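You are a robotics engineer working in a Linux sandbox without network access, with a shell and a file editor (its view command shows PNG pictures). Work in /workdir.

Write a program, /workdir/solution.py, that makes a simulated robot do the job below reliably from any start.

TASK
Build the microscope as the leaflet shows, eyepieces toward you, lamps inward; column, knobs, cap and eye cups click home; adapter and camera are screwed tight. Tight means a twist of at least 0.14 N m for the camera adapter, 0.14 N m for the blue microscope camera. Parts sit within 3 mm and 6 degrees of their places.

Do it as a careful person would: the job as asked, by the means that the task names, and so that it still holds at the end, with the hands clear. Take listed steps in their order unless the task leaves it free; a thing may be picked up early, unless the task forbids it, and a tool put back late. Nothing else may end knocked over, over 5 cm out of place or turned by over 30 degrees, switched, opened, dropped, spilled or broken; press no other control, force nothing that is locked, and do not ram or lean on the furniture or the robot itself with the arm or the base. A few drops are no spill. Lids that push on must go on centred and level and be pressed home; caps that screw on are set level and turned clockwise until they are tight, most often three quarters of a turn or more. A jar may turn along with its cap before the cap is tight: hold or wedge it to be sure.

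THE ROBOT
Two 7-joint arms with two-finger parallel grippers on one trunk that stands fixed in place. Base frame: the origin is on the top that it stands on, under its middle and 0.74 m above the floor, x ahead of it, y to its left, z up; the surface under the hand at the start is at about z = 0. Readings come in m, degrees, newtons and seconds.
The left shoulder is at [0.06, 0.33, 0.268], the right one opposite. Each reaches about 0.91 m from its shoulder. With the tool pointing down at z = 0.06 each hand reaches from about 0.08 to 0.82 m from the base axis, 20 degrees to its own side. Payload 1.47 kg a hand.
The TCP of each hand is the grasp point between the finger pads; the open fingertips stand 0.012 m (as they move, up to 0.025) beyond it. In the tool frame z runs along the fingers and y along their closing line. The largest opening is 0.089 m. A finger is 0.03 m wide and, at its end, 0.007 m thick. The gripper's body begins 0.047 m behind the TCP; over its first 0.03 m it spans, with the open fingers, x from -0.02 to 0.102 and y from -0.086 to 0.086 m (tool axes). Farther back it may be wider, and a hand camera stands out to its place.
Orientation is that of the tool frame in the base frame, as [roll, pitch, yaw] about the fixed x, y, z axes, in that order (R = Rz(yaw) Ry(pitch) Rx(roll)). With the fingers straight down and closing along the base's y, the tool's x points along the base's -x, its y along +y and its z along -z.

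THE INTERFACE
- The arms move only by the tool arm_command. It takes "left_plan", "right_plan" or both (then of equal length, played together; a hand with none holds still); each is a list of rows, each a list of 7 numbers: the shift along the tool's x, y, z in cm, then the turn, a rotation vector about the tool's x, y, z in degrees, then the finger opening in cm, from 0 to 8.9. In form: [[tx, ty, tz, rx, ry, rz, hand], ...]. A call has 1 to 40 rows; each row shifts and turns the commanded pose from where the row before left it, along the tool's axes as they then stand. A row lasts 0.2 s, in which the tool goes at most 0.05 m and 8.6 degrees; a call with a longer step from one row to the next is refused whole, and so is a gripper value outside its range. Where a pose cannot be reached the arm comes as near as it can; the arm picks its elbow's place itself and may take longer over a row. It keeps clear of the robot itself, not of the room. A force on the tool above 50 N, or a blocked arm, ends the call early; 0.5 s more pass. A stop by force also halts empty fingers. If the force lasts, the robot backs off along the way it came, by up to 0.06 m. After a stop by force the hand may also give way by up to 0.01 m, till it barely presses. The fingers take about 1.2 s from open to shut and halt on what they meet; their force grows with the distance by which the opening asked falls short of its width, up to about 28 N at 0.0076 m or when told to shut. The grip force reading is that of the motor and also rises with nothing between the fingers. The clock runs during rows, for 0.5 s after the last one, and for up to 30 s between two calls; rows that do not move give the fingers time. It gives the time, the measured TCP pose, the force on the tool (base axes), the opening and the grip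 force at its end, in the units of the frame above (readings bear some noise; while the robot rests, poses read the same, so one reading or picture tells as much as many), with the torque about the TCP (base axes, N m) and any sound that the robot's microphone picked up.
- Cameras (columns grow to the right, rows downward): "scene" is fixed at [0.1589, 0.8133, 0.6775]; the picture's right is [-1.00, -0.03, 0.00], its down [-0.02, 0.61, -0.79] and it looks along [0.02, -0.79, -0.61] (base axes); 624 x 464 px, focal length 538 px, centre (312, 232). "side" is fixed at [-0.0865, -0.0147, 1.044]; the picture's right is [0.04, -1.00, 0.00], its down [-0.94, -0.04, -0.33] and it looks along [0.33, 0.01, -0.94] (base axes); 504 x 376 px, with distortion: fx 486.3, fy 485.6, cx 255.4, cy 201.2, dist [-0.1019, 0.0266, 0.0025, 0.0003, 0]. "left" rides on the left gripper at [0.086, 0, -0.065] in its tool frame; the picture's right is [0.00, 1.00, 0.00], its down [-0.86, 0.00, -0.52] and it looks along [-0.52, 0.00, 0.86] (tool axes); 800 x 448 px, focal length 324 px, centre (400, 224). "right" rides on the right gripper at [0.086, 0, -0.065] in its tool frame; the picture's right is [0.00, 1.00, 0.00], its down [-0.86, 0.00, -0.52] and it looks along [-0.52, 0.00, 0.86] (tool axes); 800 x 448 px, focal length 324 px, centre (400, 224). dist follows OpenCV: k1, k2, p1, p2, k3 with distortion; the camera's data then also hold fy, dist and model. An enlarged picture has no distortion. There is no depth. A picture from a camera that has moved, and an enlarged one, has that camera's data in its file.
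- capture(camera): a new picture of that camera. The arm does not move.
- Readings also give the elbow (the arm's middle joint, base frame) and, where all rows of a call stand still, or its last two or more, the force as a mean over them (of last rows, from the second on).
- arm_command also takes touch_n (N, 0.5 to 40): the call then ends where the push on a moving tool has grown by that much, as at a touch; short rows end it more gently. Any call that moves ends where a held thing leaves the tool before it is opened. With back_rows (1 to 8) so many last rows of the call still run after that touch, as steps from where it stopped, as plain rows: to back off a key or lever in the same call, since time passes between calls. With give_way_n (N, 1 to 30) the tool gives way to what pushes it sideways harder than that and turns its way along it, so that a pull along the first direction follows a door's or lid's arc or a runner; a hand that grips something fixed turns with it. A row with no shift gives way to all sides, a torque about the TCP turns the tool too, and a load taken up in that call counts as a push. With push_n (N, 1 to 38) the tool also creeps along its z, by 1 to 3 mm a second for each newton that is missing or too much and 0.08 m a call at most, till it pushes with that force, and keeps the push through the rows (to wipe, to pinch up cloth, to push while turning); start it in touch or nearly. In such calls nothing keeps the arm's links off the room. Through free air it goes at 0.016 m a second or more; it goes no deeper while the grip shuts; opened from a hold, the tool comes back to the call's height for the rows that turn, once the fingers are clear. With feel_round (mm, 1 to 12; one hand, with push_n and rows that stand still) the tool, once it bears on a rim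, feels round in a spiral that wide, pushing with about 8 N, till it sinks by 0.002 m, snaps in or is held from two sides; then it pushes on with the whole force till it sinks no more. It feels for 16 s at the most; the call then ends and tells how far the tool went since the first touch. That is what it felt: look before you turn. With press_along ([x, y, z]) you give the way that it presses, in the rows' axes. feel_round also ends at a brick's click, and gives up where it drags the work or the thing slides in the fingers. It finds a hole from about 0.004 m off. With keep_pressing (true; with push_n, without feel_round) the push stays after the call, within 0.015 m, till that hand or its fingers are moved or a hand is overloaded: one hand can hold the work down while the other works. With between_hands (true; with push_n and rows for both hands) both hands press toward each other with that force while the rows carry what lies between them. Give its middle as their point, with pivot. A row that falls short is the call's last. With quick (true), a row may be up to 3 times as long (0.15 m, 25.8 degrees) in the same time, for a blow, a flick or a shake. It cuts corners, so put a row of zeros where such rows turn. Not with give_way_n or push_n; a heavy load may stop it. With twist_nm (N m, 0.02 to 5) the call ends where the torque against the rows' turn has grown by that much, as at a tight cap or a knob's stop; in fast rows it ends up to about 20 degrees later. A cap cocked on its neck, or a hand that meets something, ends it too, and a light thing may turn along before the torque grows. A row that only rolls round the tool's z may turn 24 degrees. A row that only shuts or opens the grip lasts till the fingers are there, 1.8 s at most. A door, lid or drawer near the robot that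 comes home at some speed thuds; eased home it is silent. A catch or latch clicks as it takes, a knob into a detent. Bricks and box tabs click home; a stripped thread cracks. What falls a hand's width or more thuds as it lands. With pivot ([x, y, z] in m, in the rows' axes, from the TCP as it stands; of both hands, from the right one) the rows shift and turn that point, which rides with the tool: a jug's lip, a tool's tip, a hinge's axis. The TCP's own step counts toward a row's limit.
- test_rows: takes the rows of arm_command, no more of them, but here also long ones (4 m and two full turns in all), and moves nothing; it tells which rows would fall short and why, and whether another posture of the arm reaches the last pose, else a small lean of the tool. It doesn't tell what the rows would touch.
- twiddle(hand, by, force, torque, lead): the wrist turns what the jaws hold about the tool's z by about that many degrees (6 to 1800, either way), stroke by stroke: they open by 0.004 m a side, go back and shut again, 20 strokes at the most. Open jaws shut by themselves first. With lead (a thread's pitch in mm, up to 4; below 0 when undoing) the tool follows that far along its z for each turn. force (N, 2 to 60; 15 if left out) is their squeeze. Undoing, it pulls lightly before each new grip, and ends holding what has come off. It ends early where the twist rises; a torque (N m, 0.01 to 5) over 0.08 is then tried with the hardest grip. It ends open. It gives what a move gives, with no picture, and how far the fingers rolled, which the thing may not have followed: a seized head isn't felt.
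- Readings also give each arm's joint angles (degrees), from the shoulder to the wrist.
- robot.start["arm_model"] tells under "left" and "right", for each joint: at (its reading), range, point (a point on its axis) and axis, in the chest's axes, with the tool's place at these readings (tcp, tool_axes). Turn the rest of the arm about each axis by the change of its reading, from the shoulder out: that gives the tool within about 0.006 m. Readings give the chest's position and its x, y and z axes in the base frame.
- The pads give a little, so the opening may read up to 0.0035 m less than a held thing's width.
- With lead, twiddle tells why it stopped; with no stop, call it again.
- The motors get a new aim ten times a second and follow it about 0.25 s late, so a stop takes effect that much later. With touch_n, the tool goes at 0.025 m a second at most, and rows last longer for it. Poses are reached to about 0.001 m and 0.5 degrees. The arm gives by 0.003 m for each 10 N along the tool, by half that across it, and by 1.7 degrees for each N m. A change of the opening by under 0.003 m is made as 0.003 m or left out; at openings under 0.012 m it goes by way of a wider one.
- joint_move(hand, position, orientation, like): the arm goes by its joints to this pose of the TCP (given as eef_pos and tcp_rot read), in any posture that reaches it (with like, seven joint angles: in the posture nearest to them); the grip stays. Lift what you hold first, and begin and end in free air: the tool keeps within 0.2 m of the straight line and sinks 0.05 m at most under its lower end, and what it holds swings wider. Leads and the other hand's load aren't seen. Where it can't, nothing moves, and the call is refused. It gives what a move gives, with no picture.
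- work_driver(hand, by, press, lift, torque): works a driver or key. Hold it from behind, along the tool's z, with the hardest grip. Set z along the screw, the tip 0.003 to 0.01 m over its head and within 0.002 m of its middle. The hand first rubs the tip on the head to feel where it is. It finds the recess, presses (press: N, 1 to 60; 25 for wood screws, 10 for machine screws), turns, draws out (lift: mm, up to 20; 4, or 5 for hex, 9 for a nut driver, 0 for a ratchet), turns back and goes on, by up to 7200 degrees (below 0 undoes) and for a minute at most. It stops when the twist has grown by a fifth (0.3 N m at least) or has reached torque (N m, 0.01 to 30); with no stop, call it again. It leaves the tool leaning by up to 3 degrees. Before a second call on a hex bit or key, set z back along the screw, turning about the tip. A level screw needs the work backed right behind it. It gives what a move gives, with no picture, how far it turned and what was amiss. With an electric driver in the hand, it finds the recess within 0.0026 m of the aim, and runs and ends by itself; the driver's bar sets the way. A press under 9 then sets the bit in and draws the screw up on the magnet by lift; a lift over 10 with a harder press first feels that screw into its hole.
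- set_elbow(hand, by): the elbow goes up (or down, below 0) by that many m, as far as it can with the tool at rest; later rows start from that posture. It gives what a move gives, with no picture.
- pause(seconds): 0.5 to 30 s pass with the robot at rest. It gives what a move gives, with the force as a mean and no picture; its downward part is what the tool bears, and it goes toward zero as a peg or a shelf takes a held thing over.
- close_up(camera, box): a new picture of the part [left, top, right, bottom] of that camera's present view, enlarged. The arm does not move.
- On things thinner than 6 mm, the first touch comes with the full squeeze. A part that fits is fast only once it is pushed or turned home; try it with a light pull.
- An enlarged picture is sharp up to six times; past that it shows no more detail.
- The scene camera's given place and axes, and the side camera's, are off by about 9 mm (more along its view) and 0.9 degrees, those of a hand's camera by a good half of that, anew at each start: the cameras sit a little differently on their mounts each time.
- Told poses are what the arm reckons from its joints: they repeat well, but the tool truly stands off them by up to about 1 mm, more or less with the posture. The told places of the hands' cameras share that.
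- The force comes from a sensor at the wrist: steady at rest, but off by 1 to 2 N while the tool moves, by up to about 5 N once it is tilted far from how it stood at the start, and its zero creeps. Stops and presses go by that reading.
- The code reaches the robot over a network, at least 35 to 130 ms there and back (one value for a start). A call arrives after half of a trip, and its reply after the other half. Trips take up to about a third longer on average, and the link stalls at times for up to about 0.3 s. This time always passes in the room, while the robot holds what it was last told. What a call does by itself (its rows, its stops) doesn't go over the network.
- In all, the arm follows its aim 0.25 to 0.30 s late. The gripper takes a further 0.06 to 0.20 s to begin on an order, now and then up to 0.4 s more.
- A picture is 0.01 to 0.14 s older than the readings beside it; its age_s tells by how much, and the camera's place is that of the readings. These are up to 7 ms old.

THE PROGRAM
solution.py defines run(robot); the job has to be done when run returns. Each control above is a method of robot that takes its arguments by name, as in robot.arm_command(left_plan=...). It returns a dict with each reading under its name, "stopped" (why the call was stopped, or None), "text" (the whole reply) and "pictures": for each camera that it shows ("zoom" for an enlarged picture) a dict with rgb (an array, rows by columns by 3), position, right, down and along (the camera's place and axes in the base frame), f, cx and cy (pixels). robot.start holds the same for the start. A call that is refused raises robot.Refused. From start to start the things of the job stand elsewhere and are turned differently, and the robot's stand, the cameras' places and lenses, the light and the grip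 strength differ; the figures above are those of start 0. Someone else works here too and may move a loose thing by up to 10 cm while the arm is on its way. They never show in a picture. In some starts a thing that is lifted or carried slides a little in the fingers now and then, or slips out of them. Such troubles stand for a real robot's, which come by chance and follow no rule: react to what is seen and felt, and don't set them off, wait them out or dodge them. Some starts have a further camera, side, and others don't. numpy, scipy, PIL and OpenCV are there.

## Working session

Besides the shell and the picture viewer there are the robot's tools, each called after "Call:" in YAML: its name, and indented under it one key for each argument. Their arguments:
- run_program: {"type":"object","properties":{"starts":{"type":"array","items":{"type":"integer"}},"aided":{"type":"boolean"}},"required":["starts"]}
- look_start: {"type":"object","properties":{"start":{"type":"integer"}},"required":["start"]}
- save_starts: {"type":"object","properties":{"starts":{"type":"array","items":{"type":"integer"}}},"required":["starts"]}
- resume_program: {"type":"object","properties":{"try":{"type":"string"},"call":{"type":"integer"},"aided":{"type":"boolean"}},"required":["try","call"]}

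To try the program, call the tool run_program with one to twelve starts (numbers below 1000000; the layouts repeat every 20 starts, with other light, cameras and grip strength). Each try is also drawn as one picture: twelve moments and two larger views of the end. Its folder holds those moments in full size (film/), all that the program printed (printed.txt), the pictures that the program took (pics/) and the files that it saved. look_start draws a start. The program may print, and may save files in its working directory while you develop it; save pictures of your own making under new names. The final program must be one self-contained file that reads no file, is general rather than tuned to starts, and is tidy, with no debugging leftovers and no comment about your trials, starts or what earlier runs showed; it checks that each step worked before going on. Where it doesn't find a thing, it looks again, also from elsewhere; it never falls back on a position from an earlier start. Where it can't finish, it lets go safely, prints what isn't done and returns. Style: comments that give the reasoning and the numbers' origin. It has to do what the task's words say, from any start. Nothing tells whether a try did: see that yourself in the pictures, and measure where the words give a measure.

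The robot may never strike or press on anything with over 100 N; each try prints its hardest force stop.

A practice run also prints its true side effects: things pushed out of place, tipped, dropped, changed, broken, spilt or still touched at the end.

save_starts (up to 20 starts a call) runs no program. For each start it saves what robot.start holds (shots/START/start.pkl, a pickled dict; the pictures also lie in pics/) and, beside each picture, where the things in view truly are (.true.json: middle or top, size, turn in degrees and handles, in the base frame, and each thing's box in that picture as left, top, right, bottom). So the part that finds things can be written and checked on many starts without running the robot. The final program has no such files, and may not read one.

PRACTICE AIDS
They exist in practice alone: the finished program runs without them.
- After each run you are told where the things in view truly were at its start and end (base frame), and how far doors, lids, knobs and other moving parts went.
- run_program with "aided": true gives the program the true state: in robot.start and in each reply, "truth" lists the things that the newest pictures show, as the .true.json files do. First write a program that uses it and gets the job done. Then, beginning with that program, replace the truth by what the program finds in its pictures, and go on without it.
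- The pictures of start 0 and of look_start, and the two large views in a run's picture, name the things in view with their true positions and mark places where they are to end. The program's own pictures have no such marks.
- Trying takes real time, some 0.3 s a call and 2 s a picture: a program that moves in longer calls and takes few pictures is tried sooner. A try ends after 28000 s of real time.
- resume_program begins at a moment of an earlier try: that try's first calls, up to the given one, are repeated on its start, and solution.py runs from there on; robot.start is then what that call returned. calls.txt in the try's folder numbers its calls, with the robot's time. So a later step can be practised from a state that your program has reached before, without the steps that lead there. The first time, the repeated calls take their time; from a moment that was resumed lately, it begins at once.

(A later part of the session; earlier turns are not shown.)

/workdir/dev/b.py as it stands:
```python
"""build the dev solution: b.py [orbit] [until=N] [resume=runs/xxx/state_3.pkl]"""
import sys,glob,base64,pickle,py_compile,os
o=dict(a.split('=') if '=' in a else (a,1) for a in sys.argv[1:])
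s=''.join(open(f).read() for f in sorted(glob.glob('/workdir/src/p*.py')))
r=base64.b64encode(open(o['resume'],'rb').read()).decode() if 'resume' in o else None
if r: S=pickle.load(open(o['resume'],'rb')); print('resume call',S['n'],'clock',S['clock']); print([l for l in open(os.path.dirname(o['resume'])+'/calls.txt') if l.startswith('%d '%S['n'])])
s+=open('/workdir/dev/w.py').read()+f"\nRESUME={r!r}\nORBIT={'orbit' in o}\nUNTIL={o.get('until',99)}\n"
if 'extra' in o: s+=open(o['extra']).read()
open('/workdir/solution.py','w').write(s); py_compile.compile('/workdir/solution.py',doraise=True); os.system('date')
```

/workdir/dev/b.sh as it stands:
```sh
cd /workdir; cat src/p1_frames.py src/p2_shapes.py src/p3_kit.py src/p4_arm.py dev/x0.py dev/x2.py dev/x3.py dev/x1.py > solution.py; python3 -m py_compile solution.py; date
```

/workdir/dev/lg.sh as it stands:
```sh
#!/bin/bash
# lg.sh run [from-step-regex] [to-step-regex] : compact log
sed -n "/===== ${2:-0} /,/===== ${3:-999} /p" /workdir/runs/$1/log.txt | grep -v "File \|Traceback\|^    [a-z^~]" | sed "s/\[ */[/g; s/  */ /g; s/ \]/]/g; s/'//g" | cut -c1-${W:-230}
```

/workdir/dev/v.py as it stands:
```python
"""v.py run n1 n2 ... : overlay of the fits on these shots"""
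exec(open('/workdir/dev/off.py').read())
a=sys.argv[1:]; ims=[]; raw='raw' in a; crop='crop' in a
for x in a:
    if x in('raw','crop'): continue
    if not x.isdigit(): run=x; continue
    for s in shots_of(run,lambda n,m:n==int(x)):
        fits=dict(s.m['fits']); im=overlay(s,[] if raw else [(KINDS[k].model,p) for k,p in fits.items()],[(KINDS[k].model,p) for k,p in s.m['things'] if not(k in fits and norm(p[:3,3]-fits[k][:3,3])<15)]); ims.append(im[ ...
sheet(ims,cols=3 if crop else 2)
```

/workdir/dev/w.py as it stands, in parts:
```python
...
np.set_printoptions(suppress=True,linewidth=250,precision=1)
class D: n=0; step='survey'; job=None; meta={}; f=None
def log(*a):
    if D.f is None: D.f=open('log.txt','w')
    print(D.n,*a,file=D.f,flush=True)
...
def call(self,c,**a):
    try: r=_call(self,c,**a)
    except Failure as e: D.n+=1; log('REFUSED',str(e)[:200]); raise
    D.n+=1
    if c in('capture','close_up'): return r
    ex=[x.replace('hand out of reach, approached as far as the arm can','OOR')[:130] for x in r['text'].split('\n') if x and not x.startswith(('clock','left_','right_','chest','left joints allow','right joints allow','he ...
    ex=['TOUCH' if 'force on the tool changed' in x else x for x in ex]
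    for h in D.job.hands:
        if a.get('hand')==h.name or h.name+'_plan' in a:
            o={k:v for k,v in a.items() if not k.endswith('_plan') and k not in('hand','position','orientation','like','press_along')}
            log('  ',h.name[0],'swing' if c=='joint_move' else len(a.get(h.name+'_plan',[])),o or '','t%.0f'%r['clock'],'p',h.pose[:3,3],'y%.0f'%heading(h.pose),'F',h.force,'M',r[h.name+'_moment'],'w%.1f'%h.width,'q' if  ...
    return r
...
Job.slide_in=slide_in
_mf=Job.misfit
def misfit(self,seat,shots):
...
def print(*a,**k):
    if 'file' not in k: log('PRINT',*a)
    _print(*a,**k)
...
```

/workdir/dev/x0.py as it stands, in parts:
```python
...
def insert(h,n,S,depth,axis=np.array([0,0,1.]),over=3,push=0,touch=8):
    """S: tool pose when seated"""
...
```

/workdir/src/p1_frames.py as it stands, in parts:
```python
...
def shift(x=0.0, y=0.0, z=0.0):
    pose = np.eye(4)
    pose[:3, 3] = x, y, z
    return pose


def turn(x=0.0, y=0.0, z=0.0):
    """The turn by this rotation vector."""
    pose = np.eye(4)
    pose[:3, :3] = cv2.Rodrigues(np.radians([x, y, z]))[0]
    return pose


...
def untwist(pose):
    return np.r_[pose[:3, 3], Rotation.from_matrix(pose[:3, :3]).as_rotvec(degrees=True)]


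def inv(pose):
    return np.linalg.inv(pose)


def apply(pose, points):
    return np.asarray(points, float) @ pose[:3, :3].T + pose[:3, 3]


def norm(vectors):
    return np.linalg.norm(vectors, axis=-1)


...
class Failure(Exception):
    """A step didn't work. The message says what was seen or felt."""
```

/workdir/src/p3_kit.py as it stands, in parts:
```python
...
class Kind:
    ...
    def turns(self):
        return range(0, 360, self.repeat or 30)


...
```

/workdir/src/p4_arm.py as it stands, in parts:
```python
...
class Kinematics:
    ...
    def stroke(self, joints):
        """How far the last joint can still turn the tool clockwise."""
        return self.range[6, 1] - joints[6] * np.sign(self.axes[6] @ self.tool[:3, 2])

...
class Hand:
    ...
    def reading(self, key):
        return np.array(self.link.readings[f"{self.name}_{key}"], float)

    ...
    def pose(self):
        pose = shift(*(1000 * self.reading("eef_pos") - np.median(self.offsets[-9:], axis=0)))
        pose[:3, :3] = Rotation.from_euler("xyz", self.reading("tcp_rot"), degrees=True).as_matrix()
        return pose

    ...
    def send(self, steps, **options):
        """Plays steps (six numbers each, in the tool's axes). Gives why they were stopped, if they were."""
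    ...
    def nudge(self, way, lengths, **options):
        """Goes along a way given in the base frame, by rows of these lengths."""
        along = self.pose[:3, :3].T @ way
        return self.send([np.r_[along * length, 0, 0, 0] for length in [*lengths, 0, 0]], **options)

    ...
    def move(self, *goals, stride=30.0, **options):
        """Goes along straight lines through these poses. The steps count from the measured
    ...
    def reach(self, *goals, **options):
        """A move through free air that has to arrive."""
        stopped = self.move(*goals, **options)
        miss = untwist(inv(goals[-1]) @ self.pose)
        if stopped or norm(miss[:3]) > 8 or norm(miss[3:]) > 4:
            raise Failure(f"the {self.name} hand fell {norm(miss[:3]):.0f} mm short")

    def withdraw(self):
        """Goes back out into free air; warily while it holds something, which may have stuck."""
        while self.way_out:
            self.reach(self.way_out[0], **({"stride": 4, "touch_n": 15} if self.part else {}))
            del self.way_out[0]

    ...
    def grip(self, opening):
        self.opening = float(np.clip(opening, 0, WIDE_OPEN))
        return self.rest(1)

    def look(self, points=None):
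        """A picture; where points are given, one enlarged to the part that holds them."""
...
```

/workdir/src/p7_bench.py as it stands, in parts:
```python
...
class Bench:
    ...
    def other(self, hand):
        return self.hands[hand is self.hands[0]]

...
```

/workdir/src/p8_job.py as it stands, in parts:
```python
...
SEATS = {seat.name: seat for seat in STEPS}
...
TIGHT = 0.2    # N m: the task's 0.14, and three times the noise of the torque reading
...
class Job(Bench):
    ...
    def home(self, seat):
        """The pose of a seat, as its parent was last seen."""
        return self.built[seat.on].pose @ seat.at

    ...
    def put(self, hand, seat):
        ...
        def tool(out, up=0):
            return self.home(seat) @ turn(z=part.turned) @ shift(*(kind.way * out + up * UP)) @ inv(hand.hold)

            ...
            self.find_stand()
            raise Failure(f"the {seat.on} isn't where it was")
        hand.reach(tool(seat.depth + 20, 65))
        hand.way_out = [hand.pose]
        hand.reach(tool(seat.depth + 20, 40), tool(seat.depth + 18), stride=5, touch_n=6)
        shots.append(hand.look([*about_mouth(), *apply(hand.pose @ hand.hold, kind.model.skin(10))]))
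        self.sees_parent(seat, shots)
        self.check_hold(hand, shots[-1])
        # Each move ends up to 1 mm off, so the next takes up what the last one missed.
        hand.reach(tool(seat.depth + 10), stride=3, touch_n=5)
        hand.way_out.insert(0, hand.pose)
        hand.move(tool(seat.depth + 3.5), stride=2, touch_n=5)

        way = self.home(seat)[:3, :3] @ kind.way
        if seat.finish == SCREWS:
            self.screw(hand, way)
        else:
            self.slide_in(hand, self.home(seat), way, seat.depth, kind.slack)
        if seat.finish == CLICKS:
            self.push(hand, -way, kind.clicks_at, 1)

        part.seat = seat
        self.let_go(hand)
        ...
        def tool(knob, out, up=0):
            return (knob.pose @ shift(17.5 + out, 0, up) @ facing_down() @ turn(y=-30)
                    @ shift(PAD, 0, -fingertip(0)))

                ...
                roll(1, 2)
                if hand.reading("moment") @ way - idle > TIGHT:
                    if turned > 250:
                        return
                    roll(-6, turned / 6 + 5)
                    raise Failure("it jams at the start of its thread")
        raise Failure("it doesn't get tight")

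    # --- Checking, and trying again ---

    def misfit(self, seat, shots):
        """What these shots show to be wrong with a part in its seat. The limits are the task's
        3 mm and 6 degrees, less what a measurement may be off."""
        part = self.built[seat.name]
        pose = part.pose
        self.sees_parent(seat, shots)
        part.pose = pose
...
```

View /workdir/runs/024_start0/film.png

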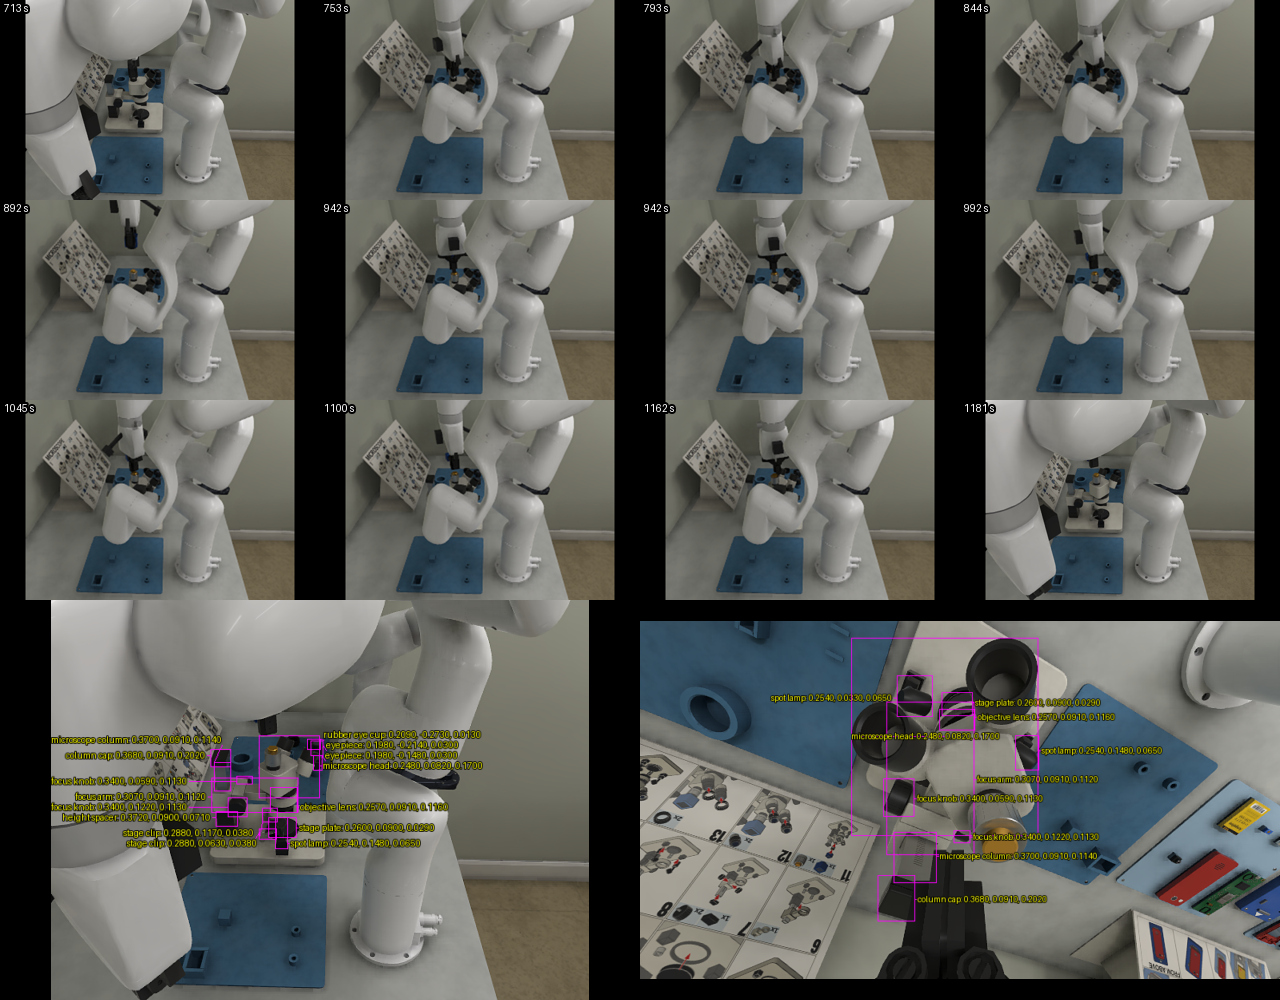

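```bash
cd /workdir && ls runs/024_start0 runs/024_start0/film runs/024_start0/pics | head -70; grep -n "pop\|snap\|thud" runs/0{20,21,22,23,24}_start0/log.txt | cut -c1-260 | sed 's/  */ /g'
```

```text
runs/024_start0:
calls.txt
film
film.png
log.txt
meta.pkl
pics
printed.txt
solution.py
state_13.pkl
state_14.pkl

runs/024_start0/film:
00_713s.png
01_753s.png
02_793s.png
03_844s.png
04_892s.png
05_942s.png
06_942s.png
07_992s.png
08_1045s.png
09_1100s.png
10_1162s.png
11_1181s.png

runs/024_start0/pics:
394_zoom.json
394_zoom.png
398_zoom.json
398_zoom.png
400_zoom.json
400_zoom.png
405_zoom.json
405_zoom.png
410_zoom.json
410_zoom.png
413_zoom.json
413_zoom.png
449_zoom.json
449_zoom.png
453_zoom.json
453_zoom.png
455_zoom.json
455_zoom.png
460_zoom.json
460_zoom.png
466_zoom.json
466_zoom.png
469_zoom.json
469_zoom.png
runs/020_start0/log.txt:116:239 l 3 t505 p [342.6 158.6 125.4] y90 F [-2.6 16.5 2.3] M [0.12, 0.03, -0.08] w0.0 ['heard: snap']
runs/020_start0/log.txt:117:239 r 3 t505 p [343.9 19. 125.9] y-89 F [ -3.5 -15.9 3.6] M [-0.04, -0.1, 0.01] w0.0 ['heard: snap']
runs/020_start0/log.txt:118:240 l 3 t507 p [342.5 158.5 125.5] y90 F [-2. 17.6 2. ] M [0.14, 0.04, -0.06] w0.0 ['heard: snap']
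runs/020_start0/log.txt:119:240 r 3 t507 p [344. 19.4 126.1] y-89 F [ -3.9 -17.3 4.6] M [-0.05, -0.1, 0.01] w0.0 ['heard: snap']
runs/020_start0/log.txt:151:263 l 26 {'touch_n': 20} t554 p [373.2 89. 219.5] y90 F [-0.3 0.8 1. ] M [-0.07, 0.06, -0.01] w28.0 ['heard: snap', 'TOUCH']
runs/020_start0/log.txt:287:371 r 33 {'push_n': 5, 'twist_nm': 0.22000000000000003} t771 p [281.1 90.2 228.1] y-95 F [-2.7 -0.6 4.5] M [0.04, 0.05, 0.03] w29.0 q [ 46 2 16 115 0 64 158] ['heard: pop']
runs/020_start0/log.txt:297:381 r 34 {'push_n': 5, 'twist_nm': 0.22000000000000003} t802 p [281.3 89.2 222.8] y-87 F [ 0.9 -1.7 2.9] M [-0.16, -0.17, -0.04] w29.0 q [ 39 2 23 116 -1 64 150] ['heard: snap', 'stopped in row 34 (right hand): the torque 
runs/022_start0/log.txt:111:444 r 27 {'push_n': 2, 'twist_nm': 0.08} t1002 p [280.1 89.2 272. ] y-69 F [-1.6 0.2 0.5] M [0.12, 0.0, -0.07] w42.0 q [ 32 -1 30 111 0 70 131] ['heard: pop', 'stopped in row 22 (right hand): the torque grew by the amount
runs/023_start0/log.txt:26:371 r 3 t744 p [282.5 90.8 234.4] y0 F [-0.4 0. 10.3] M [-0.06, -0.02, 0.01] w0.0 ['heard: pop']
runs/023_start0/log.txt:37:381 r 33 {'touch_n': 28} t780 p [384. 93.2 232.6] y-0 F [-2.8 -5.6 22.6] M [-0.11, 0.35, 0.06] w0.0 ['heard: snap']
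runs/024_start0/log.txt:86:423 r 16 {'touch_n': 2.5} t906 p [280.9 88.7 274.8] y-179 F [2.8 4.2 0.7] M [0.0, 0.1, 0.02] w42.0 ['heard: pop', 'TOUCH']
runs/024_start0/log.txt:89:426 r 1 t921 p [279.6 88.1 271.1] y-71 F [ 0.1 -0.1 0. ] M [0.01, 0.02, 0.02] w62.3 ['heard: thud, thud']
runs/024_start0/log.txt:144:481 r 12 t1121 p [275. 85.1 261.3] y-161 F [ 1.4 -1.5 1.5] M [0.05, -0.1, 0.01] w7.7 ['heard: snap']
runs/024_start0/log.txt:150:487 r 12 t1144 p [271.5 86.1 257.1] y-163 F [-0.3 -0.1 0. ] M [0.03, -0.06, 0.02] w7.7 ['heard: pop']
```

```bash
cd /workdir && W=250 bash dev/lg.sh 022_start0 14 | sed -n 14,52p; grep -n "^4[0-2][0-9] " runs/024_start0/calls.txt | sed -n '1p;21,25p' | cut -c1-150
```

```text
413 SEE microscope head [413] True met [0.74, 0.4, 0.6, 0.67, 0.63] moved [0.7 1.1 0.2 -0.2 -1. 1.] at [260.5 88.7 123.3 -0.7 -0.5 2.3]
414 l 10 {touch_n: 3} t882 p [222.9 172.7 199.8] y73 F [0.4 0. -0.1] M [-0.01, 0.03, -0.05] w0.0 
415 l 11 {touch_n: 3} t885 p [219.7 160.5 197.6] y73 F [0.4 -0.1 -0.4] M [-0.05, 0.03, -0.06] w0.0 
416 r 4 t887 p [338.7 -264.3 89.9] y-94 F [-0.1 -0.2 -1.] M [0.04, 0.0, 0.01] w42.0 
417 r swing t892 p [277.6 91.8 368.8] y-178 F [0.2 -0.1 -1.] M [0.03, 0.02, 0.02] w42.0 q [44 -1 19 95 -1 85 -119] 
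418 SEE camera adapter [418] True met [0.9] moved [1.2 -2.2 -0.2 0.4 0.7 0.] at [281.3 89.2 207.8 0.3 -0.7 2.3]
419 r 3 t894 p [279.8 88.7 363.1] y-177 F [-0.1 -0.3 -0.8] M [0.04, -0.01, 0.02] w42.0 
420 r 17 {touch_n: 6} t898 p [279.2 88.8 295.2] y-178 F [0. -0.2 -0.8] M [0.03, 0.01, 0.03] w42.0 
421 SEE camera adapter [418, 421] True met [0.76, 0.36, 0.51, 0.22, 0.22] moved [0.1 -0. 0.8 0.1 0. 0.] at [281.4 89.3 208.6 0.4 -0.7 2.3]
421 HOLD 421 [1.0, 1.0, 0.43, 0.29] moved [-0.3 0. -0.1 -0. 0. -0.]
422 r 5 {touch_n: 5} t900 p [280.1 88.9 289.] y-178 F [-0.2 -0.1 -0.9] M [0.02, -0.02, 0.02] w42.0 
423 r 6 {touch_n: 5} t902 p [280.5 88.8 282.2] y-177 F [0.1 -0.2 -0.9] M [0.04, 0.02, 0.02] w42.0 
424 r 16 {touch_n: 2.5} t905 p [280.9 88.9 274.7] y-177 F [0.6 -0.1 0.9] M [-0.08, 0.07, 0.02] w42.0 [TOUCH]
425 r 40 {push_n: 2, twist_nm: 0.08} t916 p [281.1 89.5 271.] y23 F [-0.3 0.1 0.5] M [0.06, -0.06, 0.05] w42.0 q [40 -1 22 111 0 69 40] 
426 r 30 {push_n: 2, twist_nm: 0.08} t923 p [281.4 89.2 271.] y-97 F [1.2 0.6 0.5] M [0.05, 0.03, 0.03] w42.0 q [38 -1 24 111 0 69 160] 
427 r 1 t924 p [280.9 89. 270.4] y-97 F [0.2 -0.3 0.] M [0.06, 0.03, 0.02] w61.9 
428 r 14 t928 p [280.7 89.2 270.2] y173 F [0. -0.2 0.1] M [0.03, -0.01, 0.02] w61.9 
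429 r 3 t929 p [280.4 89. 274.3] y172 F [0.1 -0.2 0.] M [0.04, 0.02, 0.01] w61.9 
430 r 1 t931 p [281.2 89. 275.6] y172 F [-0.2 1. 2.8] M [0.05, 0.02, 0.0] w42.0 
431 r 40 {push_n: 2, twist_nm: 0.08} t943 p [281.5 89. 275.3] y13 F [2.6 -0.7 2.5] M [0.09, -0.05, 0.04] w42.0 q [36 -1 26 111 0 70 50] 
432 r 27 {push_n: 2, twist_nm: 0.08} t950 p [281.1 88.7 274.9] y-95 F [0.1 -0.8 2.4] M [0.07, 0.07, 0.05] w42.0 q [34 -1 28 110 0 70 157] 
433 r 1 t951 p [281. 88.3 274.2] y-95 F [0. -0.4 0.1] M [0.07, 0.0, 0.01] w61.9 
434 r 14 t954 p [281.1 88.4 273.9] y175 F [-0.1 -0.4 0.2] M [0.06, -0.01, 0.02] w61.9 
435 r 3 t956 p [280.7 88.5 275.1] y175 F [-0.3 -0.4 0.2] M [0.06, -0.04, 0.01] w61.9 
436 r 1 t958 p [280.7 89. 275.1] y175 F [-0.3 -0.4 0.5] M [0.05, -0.03, 0.02] w42.0 
437 r 40 {push_n: 2, twist_nm: 0.08} t969 p [281.2 89.3 274.6] y15 F [0. -0.8 2.8] M [0.09, 0.02, 0.04] w42.0 q [34 -1 28 110 0 70 47] 
438 r 28 {push_n: 2, twist_nm: 0.08} t976 p [281.1 89.3 274.3] y-97 F [-0.4 -0.9 2.7] M [0.09, 0.01, 0.03] w42.0 q [33 -1 29 111 0 70 159] 
439 r 1 t977 p [281.2 89.4 273.3] y-97 F [-0.3 -0.5 0.] M [0.07, -0.04, 0.02] w61.9 
440 r 14 t980 p [281. 89.2 273.3] y173 F [-0.2 -0.4 0.2] M [0.07, -0.03, 0.01] w61.9 
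441 r 3 t982 p [280.8 89.1 274.5] y173 F [-0.3 -0.4 0.1] M [0.06, -0.05, 0.02] w61.9 
442 r 1 t984 p [280.8 89.2 274.5] y173 F [-0.3 -0.2 0.1] M [0.04, -0.04, 0.01] w42.0 
443 r 40 {push_n: 2, twist_nm: 0.08} t997 p [281.1 89.1 274.2] y13 F [0.6 1.5 0.5] M [0.42, -0.05, 0.04] w42.0 q [33 -1 29 111 0 70 49] 
444 r 27 {push_n: 2, twist_nm: 0.08} t1002 p [280.1 89.2 272.] y-69 F [-1.6 0.2 0.5] M [0.12, 0.0, -0.07] w42.0 q [32 -1 30 111 0 70 131] [heard: pop, stopped in row 22 (right hand): the torque grew by the amount asked; the commanded pose is now the 
445 r 2 t1003 p [279.7 89.3 272.] y-71 F [-1.3 -0.6 0.7] M [0.1, -0.07, 0.11] w42.0 
445 LEFT [0.6 0.6 -0.5]
446 r 2 t1004 p [279.6 89.2 272.] y-73 F [-1.7 -0.9 0.5] M [0.05, -0.11, 0.14] w42.0 
446 LEFT [0.7 1. -0.4]
447 r 2 t1005 p [279.6 89.2 272.] y-75 F [-1.4 -1. 0.1] M [0.07, -0.03, 0.18] w42.0 
447 LEFT [1.4 1.2 -0.7]
400:400 859.1 s close_up
420:420 900.3 s arm_command
421:421 902.2 s arm_command
422:422 903.5 s arm_command
423:423 905.6 s arm_command
424:424 914.3 s arm_command
```

```bash
cd /workdir && python3 dev/v.py 024_start0 416 419 && python3 -c "
from PIL import Image; print(Image.open('pics/a.png').size)"
```

```text
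(1600, 448)
```

View /workdir/pics/a.png

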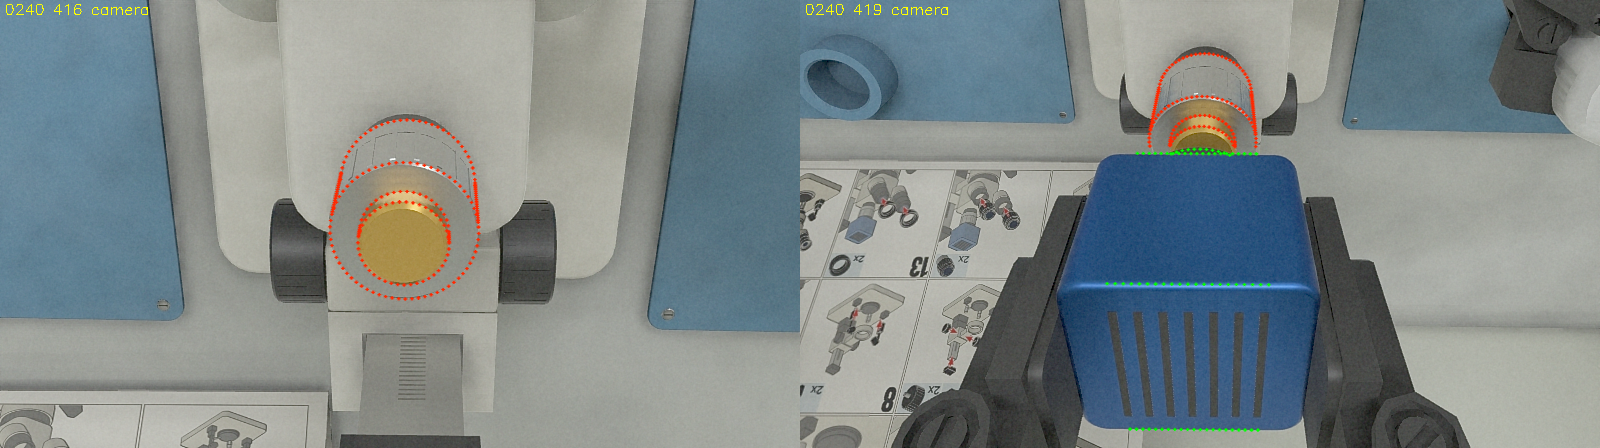

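```bash
cd /workdir && cat > dev/x1.py <<'EOF'

def screw(self, hand, way):
    L=self.other(hand); home=self.home(SEATS['camera'])
    pts=apply(home,25*np.array([*np.eye(3),*-np.eye(3)]))
    log('home',untwist(home),'hold',untwist(hand.hold))
    for off in ((1.5,0),(0,0),(0,1.5)):
        g=shift(*off)@home@turn(z=hand.part.turned)@shift(z=8)@inv(hand.hold)
        hand.move(shift(z=3)@g,stride=2); hand.move(g,stride=1)
        log('OFF',off,(inv(home)@hand.pose@hand.hold)[:3,3])
        L.look(pts)
        for i in range(14):
            hand.nudge(-way,[0.5]); 
            f=hand.force
            if f[2]>1.5 or norm(f[:2])>2.5: break
        log('END',(inv(home)@hand.pose@hand.hold)[:3,3])
        L.look(pts)
        hand.nudge(way,[1]*6,touch_n=3)
    raise SystemExit
Job.screw=screw
_run=run
def run(robot):
    try: _run(robot)
    except SystemExit: pass
EOF
python3 dev/b.py resume=runs/024_start0/state_14.pkl extra=dev/x1.py
```

```text
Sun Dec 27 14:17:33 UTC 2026
resume call 400 clock 859.0
['400 859.1 s close_up\n']
```

Call:
resume_program:
  try: "024_start0"
  call: 400

```text
start 0: the program ran to its end; ended at 969 s after 76 calls; force stops 0; side effects: ms camera is still touched; picture: runs/025_start0/film.png
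truly, at the start (base frame, m): stage plate middle [0.199, 0.269, 0.009], turned -99.0 degrees; stage clip middle [0.203, 0.335, 0.019], turned -90.0 degrees; stage clip middle [0.203, 0.39, 0.019], turned -90.0 degrees; spot lamp middle [0.272, -0.158, 0.045], turned -90.0 degrees; spot lamp middle [0.272, -0.224, 0.045], turned -90.0 degrees; height spacer middle [0.272, 0.239, 0.025], turned -91.0 degrees; focus arm middle [0.34, 0.314, 0.026], turned -90.0 degrees; objective lens middle [0.381, -0.056, 0.03], turned -87.0 degrees; microscope head middle [0.379, -0.178, 0.056], turned -90.0 degrees; eyepiece middle [0.198, -0.148, 0.03], turned -90.0 degrees; eyepiece middle [0.198, -0.214, 0.03], turned -90.0 degrees; microscope column middle [0.37, 0.402, 0.093], turned -90.0 degrees; focus knob middle [0.19, -0.075, 0.021], turned 0.0 degrees; focus knob middle [0.256, -0.065, 0.021], turned 0.0 degrees; column cap middle [0.348, 0.223, 0.011], turned -83.0 degrees; rubber eye cup middle [0.209, -0.273, 0.013], turned -88.0 degrees
truly, at the end (base frame, m): stage plate middle [0.26, 0.09, 0.029], turned -100.0 degrees; stage clip middle [0.288, 0.117, 0.038], turned -55.0 degrees; stage clip middle [0.288, 0.063, 0.038], turned -125.0 degrees; spot lamp middle [0.254, 0.148, 0.065], turned -90.0 degrees; spot lamp middle [0.254, 0.033, 0.065], turned 90.0 degrees; height spacer middle [0.372, 0.09, 0.071], turned -90.0 degrees; focus arm middle [0.308, 0.09, 0.112], turned -90.0 degrees; objective lens middle [0.257, 0.09, 0.116], turned -81.0 degrees; microscope head middle [0.245, 0.088, 0.17], turned -79.0 degrees; eyepiece middle [0.198, -0.148, 0.03], turned -90.0 degrees; eyepiece middle [0.198, -0.214, 0.03], turned -90.0 degrees; microscope column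 middle [0.371, 0.09, 0.113], turned -90.0 degrees; focus knob middle [0.341, 0.058, 0.113], turned 180.0 degrees; focus knob middle [0.341, 0.121, 0.113], turned -180.0 degrees; column cap middle [0.368, 0.09, 0.201], turned -90.0 degrees; rubber eye cup middle [0.209, -0.273, 0.013], turned -88.0 degrees
```

```bash
cd /workdir && W=170 bash dev/lg.sh 025_start0 14 | sed -n '21,90p' | sed 's/ t[0-9]* p / /; s/w42.0//'
```

```text
418 r 17 {touch_n: 6} [280.7 87.1 294.] y-178 F [0. -0.2 -0.9] M [0.04, 0.0, 0.01]  
419 SEE camera adapter [416, 419] True met [0.81, 0.47, 0.45, 0.21, 0.23] moved [-0.2 0. 0.8 0.1 -0.1 0.] at [281.3 88.6 208.1 0.6 -0.6 1.4]
419 HOLD 419 [1.0] moved [-0.5 -0. -0.4 -0. 0. 0.]
420 r 5 {touch_n: 5} [280.7 87.8 287.6] y-179 F [-0.1 -0.1 -0.8] M [0.02, 0.0, 0.01]  
421 r 6 {touch_n: 5} [280.2 88.1 280.7] y-178 F [-0.1 -0.1 -0.7] M [0.03, -0.01, 0.02]  
421 home [281. 88.3 234.1 0.6 -0.6 1.4] hold [-0.3 -0. 37.2 -127.1 127.1 -0.4]
422 r 4 [282.3 88.1 282.3] y-178 F [0. -0.2 -0.9] M [0.04, 0.01, 0.02]  
423 r 6 [281.1 87.4 278.9] y-179 F [-0.1 -0.3 -0.7] M [0.05, -0.02, 0.02]  
423 OFF (1.5, 0) [0.5 -0.2 7.6]
425 r 3 [281.1 87.4 278.9] y-179 F [0.1 -0.3 -0.8] M [0.05, 0.01, 0.02]  
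426 r 3 [281.1 87.4 278.5] y-179 F [0. -0.2 -0.7] M [0.03, 0.0, 0.02]  
427 r 3 [281. 87.4 277.8] y-179 F [0. -0.4 -0.7] M [0.06, 0.0, 0.02]  
428 r 3 [281. 87.4 277.4] y-179 F [-0.2 -0.3 -0.7] M [0.04, -0.03, 0.03]  
429 r 3 [281.1 87.5 276.6] y-179 F [0. -0.2 -0.7] M [0.03, 0.0, 0.02]  
430 r 3 [281.1 87.5 276.2] y-179 F [-0.2 -0.2 -0.8] M [0.04, -0.03, 0.02]  
431 r 3 [280.9 87.4 275.9] y-179 F [-0.2 -0.3 -0.8] M [0.03, -0.03, 0.02]  
432 r 3 [281.2 87.2 275.5] y-179 F [0.1 0. -0.7] M [0.05, -0.02, 0.02]  
433 r 3 [281.2 87.3 275.1] y-179 F [0.2 -0.2 -0.6] M [0.05, 0.0, 0.02]  
434 r 3 [281.3 87.3 274.] y-179 F [0.2 -0.1 -1.3] M [-0.05, -0.02, 0.0]  
435 r 3 [281.4 87.3 273.9] y-179 F [0.3 0. -0.1] M [-0.09, 0.01, 0.02]  
436 r 3 [281.4 87.3 273.9] y-179 F [0.3 0. 0.1] M [-0.06, 0.0, 0.02]  
437 r 3 [281.4 87.4 273.8] y-179 F [0.3 0.4 2.7] M [-0.13, 0.03, 0.01]  
437 END [0.7 -0.5 2.5]
439 r 8 {touch_n: 3} [281.4 86.9 274.5] y-179 F [0.5 0. -0.7] M [0.05, 0.03, 0.01]  [TOUCH]
440 r 6 [281.1 88.4 281.3] y-178 F [0.1 -0.2 -0.9] M [0.04, 0.02, 0.02]  
441 r 5 [280.2 88.1 279.6] y-178 F [-0.1 -0.4 -0.8] M [0.06, -0.02, 0.02]  
441 OFF (0, 0) [-0.1 0.4 8.3]
443 r 3 [280.2 88.2 279.4] y-178 F [-0.2 -0.4 -0.8] M [0.07, -0.02, 0.02]  
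444 r 3 [280.3 88.2 278.7] y-178 F [-0.1 -0.3 -0.8] M [0.04, -0.02, 0.02]  
445 r 3 [280.2 88.2 278.4] y-178 F [-0.2 -0.4 -0.8] M [0.06, -0.03, 0.02]  
446 r 3 [280.3 88.2 277.7] y-178 F [-0.2 -0.3 -0.7] M [0.05, -0.03, 0.02]  
447 r 3 [280.2 88.1 277.2] y-178 F [-0.2 -0.4 -0.9] M [0.06, -0.03, 0.02]  
448 r 3 [280.2 88. 276.9] y-178 F [-0.3 -0.4 -0.8] M [0.06, -0.04, 0.02]  
449 r 3 [280.2 88. 276.5] y-178 F [-0.1 -0.3 -0.8] M [0.05, -0.02, 0.02]  
450 r 3 [280.4 88. 275.7] y-178 F [0.8 0.2 -1.] M [0.09, -0.04, 0.02]  
451 r 3 [280.3 88. 275.7] y-178 F [1. 0. -1.] M [0.07, -0.05, 0.02]  
452 r 3 [280.6 88.1 274.2] y-178 F [0.7 -0.2 -0.9] M [-0.02, 0.06, 0.02]  
453 r 3 [280.7 88.1 274.2] y-178 F [0.3 -0.3 -1.3] M [-0.01, 0.05, 0.03]  
454 r 3 [280.7 88.1 274.1] y-178 F [0.6 -0.1 -0.3] M [-0.02, 0.08, 0.02]  
455 r 3 [280.7 88. 274.1] y-178 F [0.5 0.1 0.1] M [-0.04, 0.05, 0.01]  
456 r 3 [280.6 88. 274.] y-178 F [1.4 -0.1 2.6] M [-0.05, 0.04, 0.02]  
456 END [0.2 0.1 2.7]
458 r 8 {touch_n: 3} [280.6 88. 274.8] y-178 F [0.9 0.4 -0.8] M [0.08, -0.01, 0.02]  [TOUCH]
459 r 6 [279.5 89.3 282.2] y-178 F [-0.1 -0.3 -1.] M [0.04, -0.02, 0.01]  
460 r 6 [280.6 89.5 278.6] y-179 F [0.1 -0.4 -0.8] M [0.07, 0.01, 0.02]  
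460 OFF (0, 1.5) [-0. 1.8 7.3]
462 r 3 [280.6 89.5 278.7] y-179 F [0. -0.4 -0.8] M [0.06, 0.0, 0.02]  
463 r 3 [280.7 89.5 278.1] y-179 F [0.1 -0.5 -0.9] M [0.07, 0.01, 0.01]  
464 r 3 [280.7 89.5 277.7] y-179 F [0.1 -0.5 -0.8] M [0.07, 0.01, 0.01]  
465 r 3 [280.6 89.6 277.2] y-179 F [-0.1 -0.5 -0.9] M [0.08, -0.01, 0.02]  
466 r 3 [280.6 89.5 276.8] y-179 F [0. -0.5 -0.8] M [0.09, 0.0, 0.02]  
467 r 3 [280.5 89.5 276.3] y-179 F [0. -0.5 -0.7] M [0.08, 0.0, 0.02]  
468 r 3 [280.5 89.5 275.7] y-179 F [0. -0.4 -0.8] M [0.06, 0.0, 0.03]  
469 r 3 [280.8 89.6 275.5] y-179 F [-0.2 -0.3 -1.] M [0.06, -0.03, 0.02]  [heard: pop]
470 r 3 [280.6 89.5 274.2] y-179 F [-0.2 -0.4 -0.6] M [0.06, -0.03, 0.02]  
471 r 3 [280.4 89.6 274.1] y-179 F [-0.3 -0.4 -0.8] M [0.06, -0.05, 0.02]  
472 r 3 [280.3 89.6 273.7] y-179 F [-0.2 -0.4 -0.8] M [0.05, -0.03, 0.02]  
473 r 3 [280.4 89.4 273.7] y-179 F [-0.5 -0.5 -0.3] M [0.06, -0.04, 0.02]  
474 r 3 [280.2 89.5 273.5] y-179 F [-1. -0.4 2.2] M [0.1, -0.03, 0.02]  
474 END [-0.3 1.8 2.2]
476 r 8 {touch_n: 3} [280.7 89.7 278.4] y-179 F [-0.3 -0.3 -0.7] M [0.06, -0.04, 0.01]  
```

```bash
cd /workdir && python3 - <<'EOF'
import re
p='src/p4_arm.py'; s=open(p).read()
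s=s.replace('''    def withdraw(self):
''','''    def creep(self, goal, steps, **options):
        """Comes to a pose close by, in so many calls. The joints stick a little, so a move ends up
        to 1 mm off; each call takes up most of what the last one has missed."""
        aims = np.linspace(self.pose[:3, 3], goal[:3, 3], steps + 1)
        along = (aims[-1] - aims[0]) / norm(aims[-1] - aims[0])
        for aim in aims[1:]:
            ahead, whole = (aim - self.pose[:3, 3]) @ along * along, goal[:3, 3] - self.pose[:3, 3]
            if self.nudge(ahead + 0.7 * (whole - whole @ along * along), [0.5, 0.5], **options):
                return

    def withdraw(self):
''')
# the creep's line is the seat's, not the one from where the hand happens to be
s=s.replace('''    def creep(self, goal, steps, **options):
        """Comes to a pose close by, in so many calls. The joints stick a little, so a move ends up
        to 1 mm off; each call takes up most of what the last one has missed."""
        aims = np.linspace(self.pose[:3, 3], goal[:3, 3], steps + 1)
        along = (aims[-1] - aims[0]) / norm(aims[-1] - aims[0])
        for aim in aims[1:]:
            ahead, whole = (aim - self.pose[:3, 3]) @ along * along, goal[:3, 3] - self.pose[:3, 3]
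            if self.nudge(ahead + 0.7 * (whole - whole @ along * along), [0.5, 0.5], **options):
                return
''','''    def creep(self, goal, way, calls=5):
        """Comes along a way to a pose close by. The joints stick a little, so a move ends up to
        1 mm off; each of these calls takes up most of what the last one has missed."""
        for left in range(calls, 0, -1):
            miss = goal[:3, 3] - self.pose[:3, 3]
            ahead = miss @ way * way
            if self.nudge(ahead / left + 0.7 * (miss - ahead), [0.5, 0.5], touch_n=4):
                return
''')
open(p,'w').write(s)

p='src/p8_job.py'; s=open(p).read()
s=s.replace('''        # Each move ends up to 1 mm off, so the next takes up what the last one missed.
        hand.reach(tool(seat.depth + 10), stride=3, touch_n=5)
        hand.way_out.insert(0, hand.pose)
        hand.move(tool(seat.depth + 3.5), stride=2, touch_n=5)

        way = self.home(seat)[:3, :3] @ kind.way
''','''        hand.reach(tool(seat.depth + 11), stride=3, touch_n=5)
        hand.way_out.insert(0, hand.pose)
        way = self.home(seat)[:3, :3] @ kind.way
        hand.creep(tool(seat.depth + 2), way)

''')
a=s.index('    def screw(self'); b=s.index('    # --- Checking, and trying again')
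s=s[:a]+'''    def screw(self, hand, way):
        """Sets the part on its thread and turns it, stroke by stroke, till it's tight. The least
        offset from the thread's axis would rock the stand, so the part finds the thread by itself,
        between loosened fingers, and the wrist gives way while it turns."""
        def roll(step, count, **options):
            return hand.send([(0, 0, 0, 0, 0, step)] * int(count), **options)

        def take_hold():
            hand.grip(0)
            if hand.width < width - 5:
                hand.slipped = True
                raise Failure("it's gone from its thread")

        width = hand.width
        hand.grip(width + 4)
        hand.nudge(-way, [1] * 4)
        idle, height = hand.reading("moment") @ way, hand.pose[2, 3]
        take_hold()
        turned, caught = 0, False
        for _ in range(12):
            if hand.chain.stroke(hand.joints) < 70:
                if not caught and not hand.nudge(way, [0.5] * 12, touch_n=2):
                    raise Failure("it doesn't catch its thread")
                caught = True
                back, pose = 90 * int((hand.chain.stroke(-hand.joints) - 10) / 90), hand.pose
                hand.grip(1.3 * width + 8)   # clear of a square's corners
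                roll(-22.5, back / 22.5)
                hand.reach(shift(z=height - turned / 360 - pose[2, 3]) @ pose @ turn(z=-back))   # 1 mm a turn
                take_hold()
            ahead = hand.chain.stroke(hand.joints)
            # Running down takes about 0.04 N m; then the twist rises by 0.015 N m a degree.
            stopped = roll(4, (ahead - 40) / 4, push_n=1.5, give_way_n=1.5, twist_nm=0.08)
            turned += ahead - hand.chain.stroke(hand.joints)
            for _ in range(12 if stopped else 0):
                roll(1, 2)
                if hand.reading("moment") @ way - idle > TIGHT:
                    if turned > 250:
                        return
                    roll(-6, turned / 6 + 5)
                    raise Failure("it jams at the start of its thread")
        self.doubts.append(f"the {hand.part.kind.name} doesn't get tight")

'''+s[b:]
open(p,'w').write(s)

p='dev/w.py'; s=open(p).read()
s=s.replace("_mf=Job.misfit","""_cr=Hand.creep
def creep(self,goal,way,*a):
    e0=self.pose[:3,3]-goal[:3,3]; D.quiet=True; _cr(self,goal,way,*a); D.quiet=False; e=self.pose[:3,3]-goal[:3,3]; log('CREEP',e0-e0@way*way,'->',e-e@way*way,'%.1f'%(e@way),'p',self.pose[:3,3],'F',self.force)
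Hand.creep=creep
_mf=Job.misfit""")
s=s.replace("class D: n=0;","class D: quiet=False; n=0;").replace("    for h in D.job.hands:\n        if a.get('hand')","    for h in D.job.hands if ex or not D.quiet else ():\n        if a.get('hand')")
open(p,'w').write(s)
EOF
python3 dev/b.py resume=runs/024_start0/state_14.pkl
```

```text
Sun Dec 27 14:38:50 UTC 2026
resume call 400 clock 859.0
['400 859.1 s close_up\n']
```

Call:
resume_program:
  try: "024_start0"
  call: 400

```text
start 0: the program ran to its end; ended at 1309 s after 206 calls; force stops 0; side effects: ms cup1 is still touched; picture: runs/026_start0/film.png
truly, at the start (base frame, m): stage plate middle [0.199, 0.269, 0.009], turned -99.0 degrees; stage clip middle [0.203, 0.335, 0.019], turned -90.0 degrees; stage clip middle [0.203, 0.39, 0.019], turned -90.0 degrees; spot lamp middle [0.272, -0.158, 0.045], turned -90.0 degrees; spot lamp middle [0.272, -0.224, 0.045], turned -90.0 degrees; height spacer middle [0.272, 0.239, 0.025], turned -91.0 degrees; focus arm middle [0.34, 0.314, 0.026], turned -90.0 degrees; objective lens middle [0.381, -0.056, 0.03], turned -87.0 degrees; microscope head middle [0.379, -0.178, 0.056], turned -90.0 degrees; eyepiece middle [0.198, -0.148, 0.03], turned -90.0 degrees; eyepiece middle [0.198, -0.214, 0.03], turned -90.0 degrees; microscope column middle [0.37, 0.402, 0.093], turned -90.0 degrees; focus knob middle [0.19, -0.075, 0.021], turned 0.0 degrees; focus knob middle [0.256, -0.065, 0.021], turned 0.0 degrees; column cap middle [0.348, 0.223, 0.011], turned -83.0 degrees; rubber eye cup middle [0.209, -0.273, 0.013], turned -88.0 degrees
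truly, at the end (base frame, m): stage plate middle [0.26, 0.09, 0.029], turned -100.0 degrees; stage clip middle [0.288, 0.117, 0.038], turned -55.0 degrees; stage clip middle [0.289, 0.063, 0.038], turned -125.0 degrees; spot lamp middle [0.254, 0.148, 0.065], turned -90.0 degrees; spot lamp middle [0.254, 0.033, 0.065], turned 90.0 degrees; height spacer middle [0.373, 0.09, 0.071], turned -89.0 degrees; focus arm middle [0.31, 0.089, 0.113], turned -89.0 degrees; objective lens middle [0.26, 0.088, 0.119], turned -88.0 degrees; microscope head middle [0.248, 0.087, 0.173], turned -89.0 degrees; eyepiece middle [0.206, 0.118, 0.217], turned -89.0 degrees; eyepiece middle [0.206, 0.056, 0.217], turned -91.0 degrees; microscope column middle [0.373, 0.09, 0.113], turned -89.0 degrees; focus knob middle [0.343, 0.058, 0.114], turned -179.0 degrees; focus knob middle [0.343, 0.121, 0.114], turned -179.0 degrees; column cap middle [0.373, 0.09, 0.201], turned -90.0 degrees; rubber eye cup middle [0.209, -0.273, 0.013], turned -88.0 degrees
The left eye cup: the right hand fell 171 mm short.
The left eye cup: the right hand fell 171 mm short.
The left eye cup: the right hand fell 171 mm short.
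The left eye cup: the right hand fell 172 mm short.
The left eye cup: no free way for the right hand.
The left eye cup: no free way for the right hand.
The left eye cup: the right hand fell 171 mm short.
FAILED left eye cup Failure("the left eye cup couldn't be fitted in 7 tries")
```

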